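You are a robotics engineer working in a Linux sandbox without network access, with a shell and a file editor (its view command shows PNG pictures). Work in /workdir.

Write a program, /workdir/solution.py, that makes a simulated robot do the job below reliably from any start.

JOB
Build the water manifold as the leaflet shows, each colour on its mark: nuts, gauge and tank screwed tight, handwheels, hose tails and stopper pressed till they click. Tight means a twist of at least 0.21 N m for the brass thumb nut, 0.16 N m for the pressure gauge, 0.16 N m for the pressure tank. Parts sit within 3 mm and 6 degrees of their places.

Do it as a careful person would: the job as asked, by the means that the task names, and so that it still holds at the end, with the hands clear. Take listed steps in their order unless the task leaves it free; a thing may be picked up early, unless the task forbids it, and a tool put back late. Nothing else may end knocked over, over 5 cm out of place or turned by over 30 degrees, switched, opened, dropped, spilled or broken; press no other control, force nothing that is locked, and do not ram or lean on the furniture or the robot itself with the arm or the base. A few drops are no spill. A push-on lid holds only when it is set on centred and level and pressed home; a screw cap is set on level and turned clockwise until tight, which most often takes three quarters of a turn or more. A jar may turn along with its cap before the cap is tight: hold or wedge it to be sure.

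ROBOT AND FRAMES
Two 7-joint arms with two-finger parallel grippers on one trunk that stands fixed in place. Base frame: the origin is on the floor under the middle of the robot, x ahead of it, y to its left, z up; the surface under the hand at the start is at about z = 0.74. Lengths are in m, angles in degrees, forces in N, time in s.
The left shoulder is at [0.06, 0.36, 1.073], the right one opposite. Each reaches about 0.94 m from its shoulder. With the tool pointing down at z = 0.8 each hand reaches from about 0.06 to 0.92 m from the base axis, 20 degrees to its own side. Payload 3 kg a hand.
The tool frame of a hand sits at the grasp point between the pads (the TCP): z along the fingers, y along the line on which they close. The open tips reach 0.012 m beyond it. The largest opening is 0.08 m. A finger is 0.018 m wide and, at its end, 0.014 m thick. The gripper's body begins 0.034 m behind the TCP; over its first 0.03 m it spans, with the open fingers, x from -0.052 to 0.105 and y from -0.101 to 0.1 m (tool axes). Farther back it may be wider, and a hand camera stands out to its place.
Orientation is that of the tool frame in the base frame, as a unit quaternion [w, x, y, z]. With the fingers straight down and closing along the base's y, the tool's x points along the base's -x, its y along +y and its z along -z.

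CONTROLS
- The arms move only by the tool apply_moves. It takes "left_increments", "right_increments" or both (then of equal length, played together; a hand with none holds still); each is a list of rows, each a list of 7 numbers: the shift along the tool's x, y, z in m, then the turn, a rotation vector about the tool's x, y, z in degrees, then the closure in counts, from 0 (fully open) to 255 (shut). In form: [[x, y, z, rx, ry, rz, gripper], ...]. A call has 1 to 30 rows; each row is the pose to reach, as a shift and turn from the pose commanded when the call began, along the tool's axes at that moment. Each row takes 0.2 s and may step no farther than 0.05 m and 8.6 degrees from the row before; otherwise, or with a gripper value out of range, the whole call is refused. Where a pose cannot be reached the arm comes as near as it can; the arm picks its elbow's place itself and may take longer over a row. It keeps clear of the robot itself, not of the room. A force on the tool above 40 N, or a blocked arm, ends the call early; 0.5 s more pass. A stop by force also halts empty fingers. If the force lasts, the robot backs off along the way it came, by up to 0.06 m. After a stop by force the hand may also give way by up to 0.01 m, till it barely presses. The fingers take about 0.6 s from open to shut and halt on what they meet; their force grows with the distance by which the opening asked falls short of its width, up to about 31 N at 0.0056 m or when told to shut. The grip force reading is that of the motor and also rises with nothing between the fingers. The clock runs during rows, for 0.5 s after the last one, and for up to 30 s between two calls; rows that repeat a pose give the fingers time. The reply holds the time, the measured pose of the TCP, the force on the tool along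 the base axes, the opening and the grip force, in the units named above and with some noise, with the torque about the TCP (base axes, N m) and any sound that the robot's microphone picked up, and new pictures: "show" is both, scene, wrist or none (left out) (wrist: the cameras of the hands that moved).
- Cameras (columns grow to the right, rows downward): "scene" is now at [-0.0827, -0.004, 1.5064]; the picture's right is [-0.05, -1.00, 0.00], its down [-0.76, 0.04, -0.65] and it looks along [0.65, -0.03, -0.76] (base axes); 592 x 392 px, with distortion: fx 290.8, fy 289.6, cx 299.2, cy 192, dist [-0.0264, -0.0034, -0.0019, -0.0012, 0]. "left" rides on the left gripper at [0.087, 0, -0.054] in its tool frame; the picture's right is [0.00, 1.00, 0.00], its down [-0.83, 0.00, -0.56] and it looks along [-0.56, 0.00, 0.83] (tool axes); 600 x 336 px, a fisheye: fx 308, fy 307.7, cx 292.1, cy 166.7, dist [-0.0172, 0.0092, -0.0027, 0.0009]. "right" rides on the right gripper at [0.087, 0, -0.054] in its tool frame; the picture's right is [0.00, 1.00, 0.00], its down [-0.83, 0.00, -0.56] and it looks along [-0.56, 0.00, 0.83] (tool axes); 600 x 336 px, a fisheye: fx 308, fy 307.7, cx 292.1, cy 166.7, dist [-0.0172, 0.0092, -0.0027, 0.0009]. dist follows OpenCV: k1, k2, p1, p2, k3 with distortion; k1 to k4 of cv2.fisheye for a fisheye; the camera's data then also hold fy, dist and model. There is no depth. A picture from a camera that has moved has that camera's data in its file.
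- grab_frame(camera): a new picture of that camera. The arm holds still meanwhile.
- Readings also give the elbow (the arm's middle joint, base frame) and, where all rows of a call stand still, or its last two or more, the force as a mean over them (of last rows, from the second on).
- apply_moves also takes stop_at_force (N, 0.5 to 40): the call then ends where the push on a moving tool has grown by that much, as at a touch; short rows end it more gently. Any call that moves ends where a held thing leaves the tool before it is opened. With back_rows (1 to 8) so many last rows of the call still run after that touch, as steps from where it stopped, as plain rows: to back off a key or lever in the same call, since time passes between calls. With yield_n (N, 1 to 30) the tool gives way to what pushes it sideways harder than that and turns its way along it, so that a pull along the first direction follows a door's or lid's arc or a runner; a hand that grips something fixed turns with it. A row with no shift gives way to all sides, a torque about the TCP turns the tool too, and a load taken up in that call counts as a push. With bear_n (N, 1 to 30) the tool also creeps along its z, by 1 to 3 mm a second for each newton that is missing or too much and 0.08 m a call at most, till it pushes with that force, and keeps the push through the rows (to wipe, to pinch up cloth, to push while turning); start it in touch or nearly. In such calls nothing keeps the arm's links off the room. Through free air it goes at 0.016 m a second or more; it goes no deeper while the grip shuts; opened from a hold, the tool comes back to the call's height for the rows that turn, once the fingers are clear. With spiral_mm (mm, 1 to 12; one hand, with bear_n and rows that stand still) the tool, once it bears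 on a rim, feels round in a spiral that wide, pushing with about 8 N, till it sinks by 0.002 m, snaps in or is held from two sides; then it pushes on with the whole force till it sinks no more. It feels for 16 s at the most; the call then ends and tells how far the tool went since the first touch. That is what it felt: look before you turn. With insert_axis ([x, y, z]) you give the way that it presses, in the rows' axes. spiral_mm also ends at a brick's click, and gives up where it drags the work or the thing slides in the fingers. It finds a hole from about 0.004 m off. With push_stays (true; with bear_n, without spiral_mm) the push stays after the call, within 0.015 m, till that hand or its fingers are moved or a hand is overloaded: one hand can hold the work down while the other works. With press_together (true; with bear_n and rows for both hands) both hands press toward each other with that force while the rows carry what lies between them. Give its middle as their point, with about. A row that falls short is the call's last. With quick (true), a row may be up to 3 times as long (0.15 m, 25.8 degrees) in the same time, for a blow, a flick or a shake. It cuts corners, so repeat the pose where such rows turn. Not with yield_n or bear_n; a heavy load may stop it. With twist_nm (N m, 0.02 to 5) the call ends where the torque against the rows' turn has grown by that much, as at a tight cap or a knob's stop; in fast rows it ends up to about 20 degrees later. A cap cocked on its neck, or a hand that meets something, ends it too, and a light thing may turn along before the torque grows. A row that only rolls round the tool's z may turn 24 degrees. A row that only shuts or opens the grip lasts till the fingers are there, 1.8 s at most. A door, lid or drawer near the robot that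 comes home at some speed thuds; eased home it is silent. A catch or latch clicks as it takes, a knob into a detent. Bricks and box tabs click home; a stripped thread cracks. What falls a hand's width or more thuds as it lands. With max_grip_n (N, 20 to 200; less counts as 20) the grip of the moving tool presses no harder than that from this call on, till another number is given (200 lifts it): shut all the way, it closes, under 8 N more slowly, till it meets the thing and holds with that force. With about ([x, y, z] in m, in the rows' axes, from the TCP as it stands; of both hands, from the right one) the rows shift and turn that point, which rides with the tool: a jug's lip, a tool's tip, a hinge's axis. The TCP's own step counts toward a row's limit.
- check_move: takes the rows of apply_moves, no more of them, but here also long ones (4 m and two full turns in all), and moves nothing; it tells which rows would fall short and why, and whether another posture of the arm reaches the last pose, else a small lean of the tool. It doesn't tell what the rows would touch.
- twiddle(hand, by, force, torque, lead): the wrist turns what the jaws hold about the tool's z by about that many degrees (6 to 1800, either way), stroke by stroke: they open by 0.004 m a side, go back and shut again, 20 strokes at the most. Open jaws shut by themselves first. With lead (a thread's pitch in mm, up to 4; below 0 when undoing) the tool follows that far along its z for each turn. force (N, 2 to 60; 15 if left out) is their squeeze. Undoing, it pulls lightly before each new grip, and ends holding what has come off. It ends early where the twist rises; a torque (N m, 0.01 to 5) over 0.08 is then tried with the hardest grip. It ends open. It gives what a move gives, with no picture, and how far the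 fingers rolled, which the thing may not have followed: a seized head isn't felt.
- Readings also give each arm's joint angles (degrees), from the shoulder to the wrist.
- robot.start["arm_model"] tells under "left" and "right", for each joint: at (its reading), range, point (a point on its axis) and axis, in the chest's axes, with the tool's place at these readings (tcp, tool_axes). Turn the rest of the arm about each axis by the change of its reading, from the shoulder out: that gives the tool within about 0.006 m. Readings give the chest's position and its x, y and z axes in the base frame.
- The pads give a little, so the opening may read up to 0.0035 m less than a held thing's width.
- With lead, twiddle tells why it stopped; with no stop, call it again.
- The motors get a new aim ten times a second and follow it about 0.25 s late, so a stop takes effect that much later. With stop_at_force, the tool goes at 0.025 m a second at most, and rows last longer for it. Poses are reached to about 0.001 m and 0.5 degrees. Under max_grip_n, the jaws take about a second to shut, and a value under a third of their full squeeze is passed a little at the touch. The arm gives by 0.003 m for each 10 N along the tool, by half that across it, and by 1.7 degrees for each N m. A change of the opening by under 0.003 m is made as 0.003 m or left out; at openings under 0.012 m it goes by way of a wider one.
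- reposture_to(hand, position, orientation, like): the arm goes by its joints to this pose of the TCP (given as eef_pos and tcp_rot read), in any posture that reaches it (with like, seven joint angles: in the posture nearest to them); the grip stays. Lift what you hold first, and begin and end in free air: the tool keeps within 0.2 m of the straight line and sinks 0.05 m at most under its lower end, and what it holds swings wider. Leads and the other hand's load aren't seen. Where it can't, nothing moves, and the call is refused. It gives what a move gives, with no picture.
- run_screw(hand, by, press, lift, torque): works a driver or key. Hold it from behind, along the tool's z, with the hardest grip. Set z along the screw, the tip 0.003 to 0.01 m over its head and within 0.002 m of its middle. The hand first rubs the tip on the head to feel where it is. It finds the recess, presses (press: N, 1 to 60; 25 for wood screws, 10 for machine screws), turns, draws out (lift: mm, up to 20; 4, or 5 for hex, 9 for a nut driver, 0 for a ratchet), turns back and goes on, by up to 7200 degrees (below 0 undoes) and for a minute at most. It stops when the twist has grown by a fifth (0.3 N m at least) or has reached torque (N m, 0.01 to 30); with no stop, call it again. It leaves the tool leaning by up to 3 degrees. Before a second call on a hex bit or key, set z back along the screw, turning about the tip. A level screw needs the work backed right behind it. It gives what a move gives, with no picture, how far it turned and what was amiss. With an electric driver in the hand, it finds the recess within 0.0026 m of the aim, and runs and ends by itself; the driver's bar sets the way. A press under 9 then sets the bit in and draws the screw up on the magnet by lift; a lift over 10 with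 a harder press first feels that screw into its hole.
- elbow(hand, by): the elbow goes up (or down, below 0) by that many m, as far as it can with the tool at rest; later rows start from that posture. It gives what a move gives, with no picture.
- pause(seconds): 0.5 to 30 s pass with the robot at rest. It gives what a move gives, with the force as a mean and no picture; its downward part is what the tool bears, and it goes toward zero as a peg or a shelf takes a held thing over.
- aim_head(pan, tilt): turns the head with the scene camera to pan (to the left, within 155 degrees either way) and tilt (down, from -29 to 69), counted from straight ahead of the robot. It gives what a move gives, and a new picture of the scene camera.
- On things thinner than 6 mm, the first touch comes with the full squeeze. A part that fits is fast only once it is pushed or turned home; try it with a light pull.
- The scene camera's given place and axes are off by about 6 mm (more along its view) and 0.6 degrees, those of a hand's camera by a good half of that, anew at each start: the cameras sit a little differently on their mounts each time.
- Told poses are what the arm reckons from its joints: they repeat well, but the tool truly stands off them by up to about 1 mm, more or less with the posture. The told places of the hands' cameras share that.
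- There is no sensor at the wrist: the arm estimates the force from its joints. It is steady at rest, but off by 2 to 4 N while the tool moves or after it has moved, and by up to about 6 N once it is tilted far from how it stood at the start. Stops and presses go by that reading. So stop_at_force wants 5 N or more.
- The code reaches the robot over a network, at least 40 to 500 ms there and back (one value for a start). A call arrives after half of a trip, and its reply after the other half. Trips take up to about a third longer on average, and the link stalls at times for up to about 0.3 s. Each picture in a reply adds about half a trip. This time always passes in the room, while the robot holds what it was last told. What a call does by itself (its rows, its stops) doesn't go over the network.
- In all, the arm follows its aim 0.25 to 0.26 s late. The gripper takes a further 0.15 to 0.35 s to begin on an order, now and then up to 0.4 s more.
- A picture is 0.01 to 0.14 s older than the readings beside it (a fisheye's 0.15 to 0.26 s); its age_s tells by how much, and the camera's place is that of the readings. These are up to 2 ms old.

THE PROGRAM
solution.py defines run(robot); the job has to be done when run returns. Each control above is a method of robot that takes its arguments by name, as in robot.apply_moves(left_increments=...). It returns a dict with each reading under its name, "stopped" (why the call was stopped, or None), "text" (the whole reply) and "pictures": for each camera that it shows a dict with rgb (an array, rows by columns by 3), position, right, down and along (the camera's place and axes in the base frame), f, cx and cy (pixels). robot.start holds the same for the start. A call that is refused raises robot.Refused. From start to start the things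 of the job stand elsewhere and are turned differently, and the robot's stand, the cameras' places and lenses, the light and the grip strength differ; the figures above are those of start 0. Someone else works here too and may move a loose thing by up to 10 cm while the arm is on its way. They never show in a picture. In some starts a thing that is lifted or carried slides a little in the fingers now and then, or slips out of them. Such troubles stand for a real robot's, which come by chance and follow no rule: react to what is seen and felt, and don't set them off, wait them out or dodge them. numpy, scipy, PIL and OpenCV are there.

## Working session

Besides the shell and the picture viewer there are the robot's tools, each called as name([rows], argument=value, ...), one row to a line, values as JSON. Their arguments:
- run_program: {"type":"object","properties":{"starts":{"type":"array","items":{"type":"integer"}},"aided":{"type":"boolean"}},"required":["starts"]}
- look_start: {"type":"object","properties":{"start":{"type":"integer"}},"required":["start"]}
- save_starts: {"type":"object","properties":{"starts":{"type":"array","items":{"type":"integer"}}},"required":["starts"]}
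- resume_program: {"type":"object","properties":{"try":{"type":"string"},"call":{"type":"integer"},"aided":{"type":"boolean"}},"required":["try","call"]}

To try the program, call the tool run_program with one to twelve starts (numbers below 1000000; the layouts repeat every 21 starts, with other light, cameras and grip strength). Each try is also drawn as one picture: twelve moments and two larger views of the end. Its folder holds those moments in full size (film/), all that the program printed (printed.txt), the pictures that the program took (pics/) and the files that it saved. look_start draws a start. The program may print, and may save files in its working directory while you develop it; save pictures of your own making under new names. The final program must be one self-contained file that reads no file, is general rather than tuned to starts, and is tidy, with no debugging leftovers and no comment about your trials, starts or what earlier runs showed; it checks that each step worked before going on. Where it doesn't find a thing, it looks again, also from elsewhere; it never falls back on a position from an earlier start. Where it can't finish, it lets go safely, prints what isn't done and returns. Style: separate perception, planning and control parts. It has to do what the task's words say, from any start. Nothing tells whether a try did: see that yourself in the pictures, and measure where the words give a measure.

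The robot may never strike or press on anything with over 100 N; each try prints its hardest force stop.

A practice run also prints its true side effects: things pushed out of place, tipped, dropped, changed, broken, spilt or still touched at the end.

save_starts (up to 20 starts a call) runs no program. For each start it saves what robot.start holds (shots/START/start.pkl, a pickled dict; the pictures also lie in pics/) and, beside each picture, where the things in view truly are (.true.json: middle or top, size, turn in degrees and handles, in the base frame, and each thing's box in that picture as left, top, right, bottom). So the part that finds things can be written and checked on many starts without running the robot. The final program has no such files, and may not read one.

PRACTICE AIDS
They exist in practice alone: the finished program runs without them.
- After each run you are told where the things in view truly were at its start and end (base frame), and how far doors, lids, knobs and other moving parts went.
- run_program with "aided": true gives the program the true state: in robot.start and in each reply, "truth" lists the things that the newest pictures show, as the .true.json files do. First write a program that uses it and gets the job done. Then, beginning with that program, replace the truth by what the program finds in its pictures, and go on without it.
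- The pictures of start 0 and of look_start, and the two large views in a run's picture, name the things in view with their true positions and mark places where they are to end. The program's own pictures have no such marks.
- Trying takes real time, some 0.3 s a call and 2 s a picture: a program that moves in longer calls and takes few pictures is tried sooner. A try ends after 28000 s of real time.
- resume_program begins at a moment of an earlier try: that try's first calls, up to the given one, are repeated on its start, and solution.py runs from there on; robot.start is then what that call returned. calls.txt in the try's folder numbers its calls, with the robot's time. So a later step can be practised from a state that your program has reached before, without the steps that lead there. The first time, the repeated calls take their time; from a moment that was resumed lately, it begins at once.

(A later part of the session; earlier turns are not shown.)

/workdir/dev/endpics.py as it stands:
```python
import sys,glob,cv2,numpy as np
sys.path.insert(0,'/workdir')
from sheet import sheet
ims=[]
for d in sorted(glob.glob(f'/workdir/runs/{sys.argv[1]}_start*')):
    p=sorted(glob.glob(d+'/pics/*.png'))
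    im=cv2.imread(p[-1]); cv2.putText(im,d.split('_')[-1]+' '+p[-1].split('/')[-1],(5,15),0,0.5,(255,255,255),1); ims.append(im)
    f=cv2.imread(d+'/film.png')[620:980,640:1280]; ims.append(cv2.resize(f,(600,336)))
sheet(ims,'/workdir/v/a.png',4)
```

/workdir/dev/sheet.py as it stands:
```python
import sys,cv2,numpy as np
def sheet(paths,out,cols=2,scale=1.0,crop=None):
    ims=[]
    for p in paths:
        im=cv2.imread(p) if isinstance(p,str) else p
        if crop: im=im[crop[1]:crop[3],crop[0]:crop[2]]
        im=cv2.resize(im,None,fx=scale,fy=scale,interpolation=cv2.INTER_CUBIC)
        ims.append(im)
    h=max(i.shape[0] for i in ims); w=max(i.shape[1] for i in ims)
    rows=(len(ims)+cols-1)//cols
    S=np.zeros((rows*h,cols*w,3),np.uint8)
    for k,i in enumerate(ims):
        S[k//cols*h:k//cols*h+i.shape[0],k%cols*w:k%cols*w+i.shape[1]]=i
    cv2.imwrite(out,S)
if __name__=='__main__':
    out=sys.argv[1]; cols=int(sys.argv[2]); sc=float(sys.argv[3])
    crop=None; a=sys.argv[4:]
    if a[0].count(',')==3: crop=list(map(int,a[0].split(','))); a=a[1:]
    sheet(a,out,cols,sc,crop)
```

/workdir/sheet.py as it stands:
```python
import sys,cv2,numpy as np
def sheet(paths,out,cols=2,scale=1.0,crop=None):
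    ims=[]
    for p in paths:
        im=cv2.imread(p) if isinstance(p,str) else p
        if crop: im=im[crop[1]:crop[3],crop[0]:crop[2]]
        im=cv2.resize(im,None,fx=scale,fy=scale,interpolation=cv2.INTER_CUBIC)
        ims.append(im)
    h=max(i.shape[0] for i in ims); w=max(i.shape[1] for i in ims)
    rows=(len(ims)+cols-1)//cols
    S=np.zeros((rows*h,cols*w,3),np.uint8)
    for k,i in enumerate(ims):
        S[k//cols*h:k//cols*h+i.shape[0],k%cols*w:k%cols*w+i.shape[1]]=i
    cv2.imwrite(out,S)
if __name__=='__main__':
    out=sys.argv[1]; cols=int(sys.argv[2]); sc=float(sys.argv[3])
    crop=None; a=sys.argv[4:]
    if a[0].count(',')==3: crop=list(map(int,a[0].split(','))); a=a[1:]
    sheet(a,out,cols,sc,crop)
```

run_program(starts=[210,211,212,213,214,225])

```text
start 210: the program ran to its end; ended at 1300 s after 550 calls; force stops 0; side effects: none; picture: runs/035_start210/film.png
truly, at the start (base frame, m): manifold block middle [0.555, -0.01, 0.789], turned -90.0 degrees; valve cartridge middle [0.598, -0.28, 0.779], turned 15.0 degrees; valve cartridge middle [0.409, -0.304, 0.779], turned -122.0 degrees; valve cartridge middle [0.642, 0.422, 0.77], turned 54.0 degrees; valve cartridge middle [0.627, 0.323, 0.779], turned -98.0 degrees; keeper plate middle [0.425, -0.01, 0.759], turned -90.0 degrees; valve handwheel middle [0.369, -0.058, 0.754], turned -102.0 degrees; hose tail middle [0.669, -0.388, 0.759], turned 22.0 degrees; valve handwheel middle [0.448, -0.411, 0.756], turned 99.0 degrees; hose tail middle [0.535, -0.399, 0.759], turned -41.0 degrees; valve handwheel middle [0.464, 0.31, 0.756], turned 65.0 degrees; hose tail middle [0.581, 0.342, 0.76], turned -170.0 degrees; valve handwheel middle [0.383, 0.368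, 0.756], turned -165.0 degrees; blanking stopper middle [0.528, 0.436, 0.749], turned -6.0 degrees; brass thumb nut middle [0.715, 0.392, 0.75], turned 178.0 degrees; brass thumb nut middle [0.621, -0.377, 0.757], turned -169.0 degrees
truly, at the end (base frame, m): manifold block middle [0.551, -0.01, 0.789], turned -90.0 degrees; valve cartridge middle [0.524, 0.068, 0.805], turned 37.0 degrees; valve cartridge middle [0.524, 0.017, 0.805], turned -105.0 degrees; valve cartridge middle [0.523, -0.088, 0.805], turned -2.0 degrees; keeper plate middle [0.523, -0.01, 0.809], turned -90.0 degrees; valve handwheel middle [0.524, 0.017, 0.835], turned 122.0 degrees; hose tail middle [0.583, 0.016, 0.806], turned -167.0 degrees; valve handwheel middle [0.524, 0.068, 0.835], turned -166.0 degrees; hose tail middle [0.583, 0.068, 0.806], turned -176.0 degrees; valve handwheel middle [0.523, -0.036, 0.835], turned 42.0 degrees; hose tail middle [0.583, -0.036, 0.806], turned -166.0 degrees; valve handwheel middle [0.523, -0.088, 0.835], turned 92.0 degrees; blanking stopper middle [0.583, -0.088, 0.794], turned 102.0 degrees; brass thumb nut middle [0.523, -0.144, 0.82], turned 159.0 degrees; brass thumb nut middle [0.523, 0.124, 0.82], turned -155.0 degrees; pressure gauge middle [0.583, 0.124, 0.812], turned 105.0 degrees
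The blue cartridge at -78 mm along the block is on its seat.
The blue cartridge at -26 mm along the block is on its seat.
The red cartridge at +26 mm along the block is on its seat.
The red cartridge at +78 mm along the block is on its seat.
The keeper plate at +0 mm along the block is on its seat.
The thumb nut at -134 mm along the block is tight.
The thumb nut at +134 mm along the block is tight.
The blue hose tail at -78 mm along the block is clicked home.
The blue hose tail at -26 mm along the block is clicked home.
The red hose tail at +26 mm along the block is clicked home.
Setback: the blanking stopper does not show in its place.
The blanking stopper at +78 mm along the block is clicked home.
The blue handwheel at -78 mm along the block is clicked home.
The blue handwheel at -26 mm along the block is clicked home.
The red handwheel at +26 mm along the block is clicked home.
The red handwheel at +78 mm along the block is clicked home.
The pressure gauge at -134 mm along the block is tight.
The pressure tank at +134 mm along the block is tight.
The manifold is built.

start 211: the program ran to its end; ended at 1345 s after 549 calls; force stops 0; side effects: none; picture: runs/035_start211/film.png
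truly, at the start (base frame, m): manifold block middle [0.578, 0.023, 0.789], turned -90.0 degrees; valve cartridge middle [0.363, -0.196, 0.77], turned -96.0 degrees; valve cartridge middle [0.567, -0.272, 0.779], turned -57.0 degrees; valve cartridge middle [0.502, 0.426, 0.779], turned 45.0 degrees; valve cartridge middle [0.578, 0.416, 0.779], turned 19.0 degrees; keeper plate middle [0.448, 0.022, 0.759], turned -90.0 degrees; valve handwheel middle [0.417, -0.164, 0.756], turned -165.0 degrees; hose tail middle [0.403, -0.261, 0.759], turned -32.0 degrees; valve handwheel middle [0.501, -0.352, 0.756], turned 128.0 degrees; hose tail middle [0.652, -0.306, 0.76], turned 77.0 degrees; valve handwheel middle [0.389, 0.147, 0.753], turned -132.0 degrees; hose tail middle [0.402, 0.318, 0.76], turned -95.0 degrees; valve handwheel middle [0.662, 0.434, 0.756], turned 106.0 degrees; blanking stopper middle [0.363, 0.035, 0.749], turned 134.0 degrees; brass thumb nut middle [0.43, 0.416, 0.757], turned -43.0 degrees; brass thumb nut middle [0.561, -0.382, 0.757], turned 104.0 degrees
truly, at the end (base frame, m): manifold block middle [0.574, 0.02, 0.789], turned -90.0 degrees; valve cartridge middle [0.547, 0.046, 0.805], turned -93.0 degrees; valve cartridge middle [0.546, 0.098, 0.805], turned -20.0 degrees; valve cartridge middle [0.547, -0.005, 0.805], turned -25.0 degrees; keeper plate middle [0.545, 0.02, 0.809], turned -90.0 degrees; valve handwheel middle [0.546, 0.098, 0.835], turned -134.0 degrees; hose tail middle [0.606, 0.046, 0.806], turned -166.0 degrees; valve handwheel middle [0.547, 0.046, 0.835], turned -163.0 degrees; hose tail middle [0.606, 0.098, 0.806], turned 148.0 degrees; valve handwheel middle [0.546, -0.057, 0.835], turned 129.0 degrees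; hose tail middle [0.606, -0.006, 0.806], turned 148.0 degrees; valve handwheel middle [0.547, -0.005, 0.835], turned 60.0 degrees; blanking stopper middle [0.607, -0.058, 0.794], turned 115.0 degrees; brass thumb nut middle [0.547, -0.114, 0.82], turned -127.0 degrees; brass thumb nut middle [0.546, 0.154, 0.82], turned 131.0 degrees; pressure gauge middle [0.606, 0.154, 0.812], turned 119.0 degrees
The blue cartridge at -78 mm along the block is on its seat.
The blue cartridge at -26 mm along the block is on its seat.
The red cartridge at +26 mm along the block is on its seat.
The red cartridge at +78 mm along the block is on its seat.
The keeper plate at +0 mm along the block is on its seat.
The thumb nut at -134 mm along the block is tight.
The thumb nut at +134 mm along the block is tight.
The blue hose tail at -78 mm along the block is clicked home.
The blue hose tail at -26 mm along the block is clicked home.
The red hose tail at +26 mm along the block is clicked home.
The blanking stopper at +78 mm along the block is clicked home.
The blue handwheel at -78 mm along the block is clicked home.
The blue handwheel at -26 mm along the block is clicked home.
The red handwheel at +26 mm along the block is clicked home.
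Setback: the arm cannot get there.
The red handwheel at +78 mm along the block is clicked home.
The pressure gauge at -134 mm along the block is tight.
The pressure tank at +134 mm along the block is tight.
The manifold is built.

start 212: the program ran to its end; ended at 1353 s after 598 calls; force stops 0; side effects: none; picture: runs/035_start212/film.png
truly, at the start (base frame, m): manifold block middle [0.552, -0.026, 0.789], turned 92.0 degrees; valve cartridge middle [0.584, -0.28, 0.779], turned -11.0 degrees; valve cartridge middle [0.395, -0.197, 0.779], turned -42.0 degrees; valve cartridge middle [0.55, 0.391, 0.779], turned -75.0 degrees; valve cartridge middle [0.434, 0.417, 0.779], turned 47.0 degrees; keeper plate middle [0.425, 0.005, 0.759], turned -92.0 degrees; valve handwheel middle [0.493, -0.291, 0.756], turned -94.0 degrees; hose tail middle [0.52, -0.407, 0.759], turned -168.0 degrees; valve handwheel middle [0.37, -0.376, 0.756], turned 139.0 degrees; hose tail middle [0.414, -0.267, 0.759], turned 74.0 degrees; valve handwheel middle [0.39, 0.315, 0.756], turned -31.0 degrees; hose tail middle [0.5, 0.278, 0.76], turned -124.0 degrees; valve handwheel middle [0.661, 0.422, 0.754], turned -18.0 degrees; blanking stopper middle [0.358, 0.136, 0.749], turned 157.0 degrees; brass thumb nut middle [0.703, 0.335, 0.757], turned -112.0 degrees; brass thumb nut middle [0.669, -0.396, 0.757], turned 30.0 degrees
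truly, at the end (base frame, m): manifold block middle [0.548, -0.022, 0.789], turned 92.0 degrees; valve cartridge middle [0.58, -0.098, 0.805], turned -3.0 degrees; valve cartridge middle [0.577, -0.047, 0.805], turned -41.0 degrees; valve cartridge middle [0.576, 0.004, 0.805], turned -87.0 degrees; valve cartridge middle [0.573, 0.056, 0.805], turned 0.0 degrees; keeper plate middle [0.576, -0.021, 0.809], turned -88.0 degrees; valve handwheel middle [0.58, -0.098, 0.835], turned -34.0 degrees; hose tail middle [0.519, -0.101, 0.806], turned -148.0 degrees; valve handwheel middle [0.577, -0.047, 0.835], turned 175.0 degrees; hose tail middle [0.517, -0.049, 0.806], turned 177.0 degrees; valve handwheel middle [0.576, 0.004, 0.835], turned -26.0 degrees; hose tail middle [0.515, 0.003, 0.806], turned 138.0 degrees; valve handwheel middle [0.573, 0.056, 0.835], turned -83.0 degrees; blanking stopper middle [0.513, 0.055, 0.794], turned -149.0 degrees; brass thumb nut middle [0.571, 0.113, 0.82], turned -154.0 degrees; brass thumb nut middle [0.581, -0.155, 0.82], turned 25.0 degrees
The blue cartridge at -78 mm along the block is on its seat.
The blue cartridge at -26 mm along the block is on its seat.
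The red cartridge at +26 mm along the block is on its seat.
The red cartridge at +78 mm along the block is on its seat.
Setback: the keeper plate slipped out of the hand.
The keeper plate at +0 mm along the block is on its seat.
The thumb nut at -134 mm along the block is tight.
The thumb nut at +134 mm along the block is tight.
The blue hose tail at -78 mm along the block is clicked home.
The blue hose tail at -26 mm along the block is clicked home.
The red hose tail at +26 mm along the block is clicked home.
The blanking stopper at +78 mm along the block is clicked home.
The blue handwheel at -78 mm along the block is clicked home.
The blue handwheel at -26 mm along the block is clicked home.
The red handwheel at +26 mm along the block is clicked home.
The red handwheel at +78 mm along the block is clicked home.
The pressure gauge at -134 mm along the block is tight.
The pressure tank at +134 mm along the block is tight.
The manifold is built.

start 213: the program ran to its end; ended at 1350 s after 559 calls; force stops 0; side effects: none; picture: runs/035_start213/film.png
truly, at the start (base frame, m): manifold block middle [0.455, 0.04, 0.789], turned -90.0 degrees; valve cartridge middle [0.448, -0.427, 0.756], turned -18.0 degrees; valve cartridge middle [0.48, -0.239, 0.779], turned 171.0 degrees; valve cartridge middle [0.323, 0.43, 0.779], turned 35.0 degrees; valve cartridge middle [0.495, 0.355, 0.779], turned -74.0 degrees; keeper plate middle [0.325, 0.04, 0.759], turned -90.0 degrees; valve handwheel middle [0.423, -0.205, 0.756], turned 28.0 degrees; hose tail middle [0.4, -0.399, 0.751], turned -168.0 degrees; valve handwheel middle [0.384, -0.306, 0.756], turned -52.0 degrees; hose tail middle [0.324, -0.153, 0.759], turned -144.0 degrees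; valve handwheel middle [0.26, 0.273, 0.751], turned 84.0 degrees; hose tail middle [0.452, 0.454, 0.759], turned -108.0 degrees; valve handwheel middle [0.322, 0.246, 0.756], turned 83.0 degrees; blanking stopper middle [0.31, 0.319, 0.758], turned 135.0 degrees; brass thumb nut middle [0.598, 0.454, 0.757], turned 75.0 degrees; brass thumb nut middle [0.532, -0.349, 0.757], turned -57.0 degrees
truly, at the end (base frame, m): manifold block middle [0.456, 0.038, 0.789], turned -90.0 degrees; valve cartridge middle [0.428, 0.064, 0.805], turned 50.0 degrees; valve cartridge middle [0.428, 0.116, 0.805], turned -135.0 degrees; valve cartridge middle [0.428, 0.012, 0.805], turned -132.0 degrees; keeper plate middle [0.428, 0.038, 0.809], turned -90.0 degrees; valve handwheel middle [0.428, 0.064, 0.835], turned 41.0 degrees; hose tail middle [0.488, 0.116, 0.806], turned 161.0 degrees; valve handwheel middle [0.428, 0.116, 0.835], turned -20.0 degrees; hose tail middle [0.488, 0.064, 0.806], turned -163.0 degrees; valve handwheel middle [0.428, -0.04, 0.835], turned 34.0 degrees; hose tail middle [0.488, 0.012, 0.806], turned 171.0 degrees; valve handwheel middle [0.428, 0.012, 0.835], turned 47.0 degrees; blanking stopper middle [0.488, -0.04, 0.794], turned 122.0 degrees; brass thumb nut middle [0.428, 0.172, 0.82], turned -29.0 degrees; brass thumb nut middle [0.428, -0.096, 0.82], turned -12.0 degrees; pressure gauge middle [0.488, 0.172, 0.812], turned 63.0 degrees
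The blue cartridge at -78 mm along the block is on its seat.
The blue cartridge at -26 mm along the block is on its seat.
The red cartridge at +26 mm along the block is on its seat.
The red cartridge at +78 mm along the block is on its seat.
The keeper plate at +0 mm along the block is on its seat.
The thumb nut at -134 mm along the block is tight.
The thumb nut at +134 mm along the block is tight.
The blue hose tail at -78 mm along the block is clicked home.
The blue hose tail at -26 mm along the block is clicked home.
The red hose tail at +26 mm along the block is clicked home.
The blanking stopper at +78 mm along the block is clicked home.
The blue handwheel at -78 mm along the block is clicked home.
The blue handwheel at -26 mm along the block is clicked home.
The red handwheel at +26 mm along the block is clicked home.
The red handwheel at +78 mm along the block is clicked home.
The pressure gauge at -134 mm along the block is tight.
The pressure tank at +134 mm along the block is tight.
The manifold is built.

start 214: the program ran to its end; ended at 1403 s after 598 calls; force stops 0; side effects: none; picture: runs/035_start214/film.png
truly, at the start (base frame, m): manifold block middle [0.605, -0.11, 0.789], turned -90.0 degrees; valve cartridge middle [0.793, -0.496, 0.755], turned 86.0 degrees; valve cartridge middle [0.747, -0.425, 0.779], turned 167.0 degrees; valve cartridge middle [0.522, 0.285, 0.779], turned 89.0 degrees; valve cartridge middle [0.633, 0.108, 0.779], turned -141.0 degrees; keeper plate middle [0.475, -0.11, 0.759], turned -90.0 degrees; valve handwheel middle [0.418, -0.411, 0.753], turned 44.0 degrees; hose tail middle [0.69, -0.43, 0.759], turned -168.0 degrees; valve handwheel middle [0.499, -0.45, 0.756], turned -145.0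 degrees; hose tail middle [0.503, -0.306, 0.759], turned 179.0 degrees; valve handwheel middle [0.449, 0.284, 0.756], turned 72.0 degrees; hose tail middle [0.412, 0.027, 0.75], turned 87.0 degrees; valve handwheel middle [0.474, 0.089, 0.756], turned -6.0 degrees; blanking stopper middle [0.57, 0.292, 0.758], turned -176.0 degrees; brass thumb nut middle [0.625, 0.183, 0.757], turned -93.0 degrees; brass thumb nut middle [0.597, -0.491, 0.757], turned -130.0 degrees
truly, at the end (base frame, m): manifold block middle [0.6, -0.108, 0.789], turned -89.0 degrees; valve cartridge middle [0.571, -0.082, 0.805], turned 124.0 degrees; valve cartridge middle [0.572, -0.031, 0.805], turned -149.0 degrees; valve cartridge middle [0.572, -0.134, 0.805], turned -163.0 degrees; keeper plate middle [0.572, -0.108, 0.809], turned -90.0 degrees; valve handwheel middle [0.571, -0.082, 0.835], turned 163.0 degrees; hose tail middle [0.632, -0.082, 0.806], turned -142.0 degrees; valve handwheel middle [0.572, -0.031, 0.835], turned -50.0 degrees; hose tail middle [0.631, -0.03, 0.806], turned -166.0 degrees; valve handwheel middle [0.574, -0.187, 0.835], turned 39.0 degrees; hose tail middle [0.632, -0.134, 0.806], turned 172.0 degrees; valve handwheel middle [0.572, -0.134, 0.835], turned -2.0 degrees; blanking stopper middle [0.633, -0.186, 0.794], turned 132.0 degrees; brass thumb nut middle [0.57, 0.025, 0.82], turned 171.0 degrees; brass thumb nut middle [0.574, -0.243, 0.82], turned -47.0 degrees; pressure gauge middle [0.63, 0.026, 0.812], turned -64.0 degrees
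The blue cartridge at -78 mm along the block is on its seat.
The blue cartridge at -26 mm along the block is on its seat.
The red cartridge at +26 mm along the block is on its seat.
The red cartridge at +78 mm along the block is on its seat.
The keeper plate at +0 mm along the block is on its seat.
The thumb nut at -134 mm along the block is tight.
The thumb nut at +134 mm along the block is tight.
The blue hose tail at -78 mm along the block is clicked home.
The blue hose tail at -26 mm along the block is clicked home.
The red hose tail at +26 mm along the block is clicked home.
The blanking stopper at +78 mm along the block is clicked home.
The blue handwheel at -78 mm along the block is clicked home.
The blue handwheel at -26 mm along the block is clicked home.
The red handwheel at +26 mm along the block is clicked home.
The red handwheel at +78 mm along the block is clicked home.
The pressure gauge at -134 mm along the block is tight.
The pressure tank at +134 mm along the block is tight.
The manifold is built.

start 225: the program ran to its end; ended at 1308 s after 537 calls; force stops 0; side effects: none; picture: runs/035_start225/film.png
truly, at the start (base frame, m): manifold block middle [0.507, -0.154, 0.789], turned -89.0 degrees; valve cartridge middle [0.386, -0.343, 0.779], turned 96.0 degrees; valve cartridge middle [0.543, -0.467, 0.779], turned 82.0 degrees; valve cartridge middle [0.413, 0.244, 0.779], turned -84.0 degrees; valve cartridge middle [0.407, 0.11, 0.779], turned -8.0 degrees; keeper plate middle [0.377, -0.156, 0.759], turned -89.0 degrees; valve handwheel middle [0.352, -0.537, 0.756], turned -4.0 degrees; hose tail middle [0.472, -0.536, 0.759], turned 110.0 degrees; valve handwheel middle [0.544, -0.532, 0.756], turned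 116.0 degrees; hose tail middle [0.793, -0.498, 0.751], turned -177.0 degrees; valve handwheel middle [0.319, -0.078, 0.753], turned -129.0 degrees; hose tail middle [0.37, 0.254, 0.76], turned -52.0 degrees; valve handwheel middle [0.525, 0.246, 0.756], turned -73.0 degrees; blanking stopper middle [0.609, 0.25, 0.758], turned 56.0 degrees; brass thumb nut middle [0.464, 0.091, 0.757], turned -40.0 degrees; brass thumb nut middle [0.314, -0.37, 0.748], turned 142.0 degrees
truly, at the end (base frame, m): manifold block middle [0.507, -0.155, 0.789], turned -89.0 degrees; valve cartridge middle [0.477, -0.079, 0.805], turned 126.0 degrees; keeper plate middle [0.479, -0.157, 0.809], turned -89.0 degrees; valve handwheel middle [0.478, -0.13, 0.835], turned 50.0 degrees; hose tail middle [0.537, -0.077, 0.806], turned -169.0 degrees; valve handwheel middle [0.477, -0.079, 0.835], turned -149.0 degrees; hose tail middle [0.538, -0.129, 0.806], turned 159.0 degrees; valve handwheel middle [0.48, -0.234, 0.835], turned -48.0 degrees; hose tail middle [0.539, -0.181, 0.806], turned 110.0 degrees; valve handwheel middle [0.478, -0.181, 0.835], turned -92.0 degrees; blanking stopper middle [0.54, -0.233, 0.794], turned 148.0 degrees; brass thumb nut middle [0.476, -0.022, 0.82], turned -19.0 degrees; brass thumb nut middle [0.481, -0.29, 0.82], turned 84.0 degrees; pressure gauge middle [0.536, -0.021, 0.812], turned 28.0 degrees; pressure tank middle [0.541, -0.289, 0.843], turned -23.0 degrees
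The blue cartridge at -78 mm along the block is on its seat.
The blue cartridge at -26 mm along the block is on its seat.
The red cartridge at +26 mm along the block is on its seat.
The red cartridge at +78 mm along the block is on its seat.
The keeper plate at +0 mm along the block is on its seat.
The thumb nut at -134 mm along the block is tight.
The thumb nut at +134 mm along the block is tight.
The blue hose tail at -78 mm along the block is clicked home.
The blue hose tail at -26 mm along the block is clicked home.
The red hose tail at +26 mm along the block is clicked home.
The blanking stopper at +78 mm along the block is clicked home.
The blue handwheel at -78 mm along the block is clicked home.
Setback: the blue handwheel does not show where it was.
The blue handwheel at -26 mm along the block is clicked home.
The red handwheel at +26 mm along the block is clicked home.
The red handwheel at +78 mm along the block is clicked home.
The pressure gauge at -134 mm along the block is tight.
The pressure tank at +134 mm along the block is tight.
The manifold is built.
```

```bash
cd /workdir && cmp solution.py dev/release_v35.py && python3 dev/endpics.py 035 && ls -la v/a.png
```

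```text
-rw-r--r-- 1 agent agent 3701643 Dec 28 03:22 v/a.png
```

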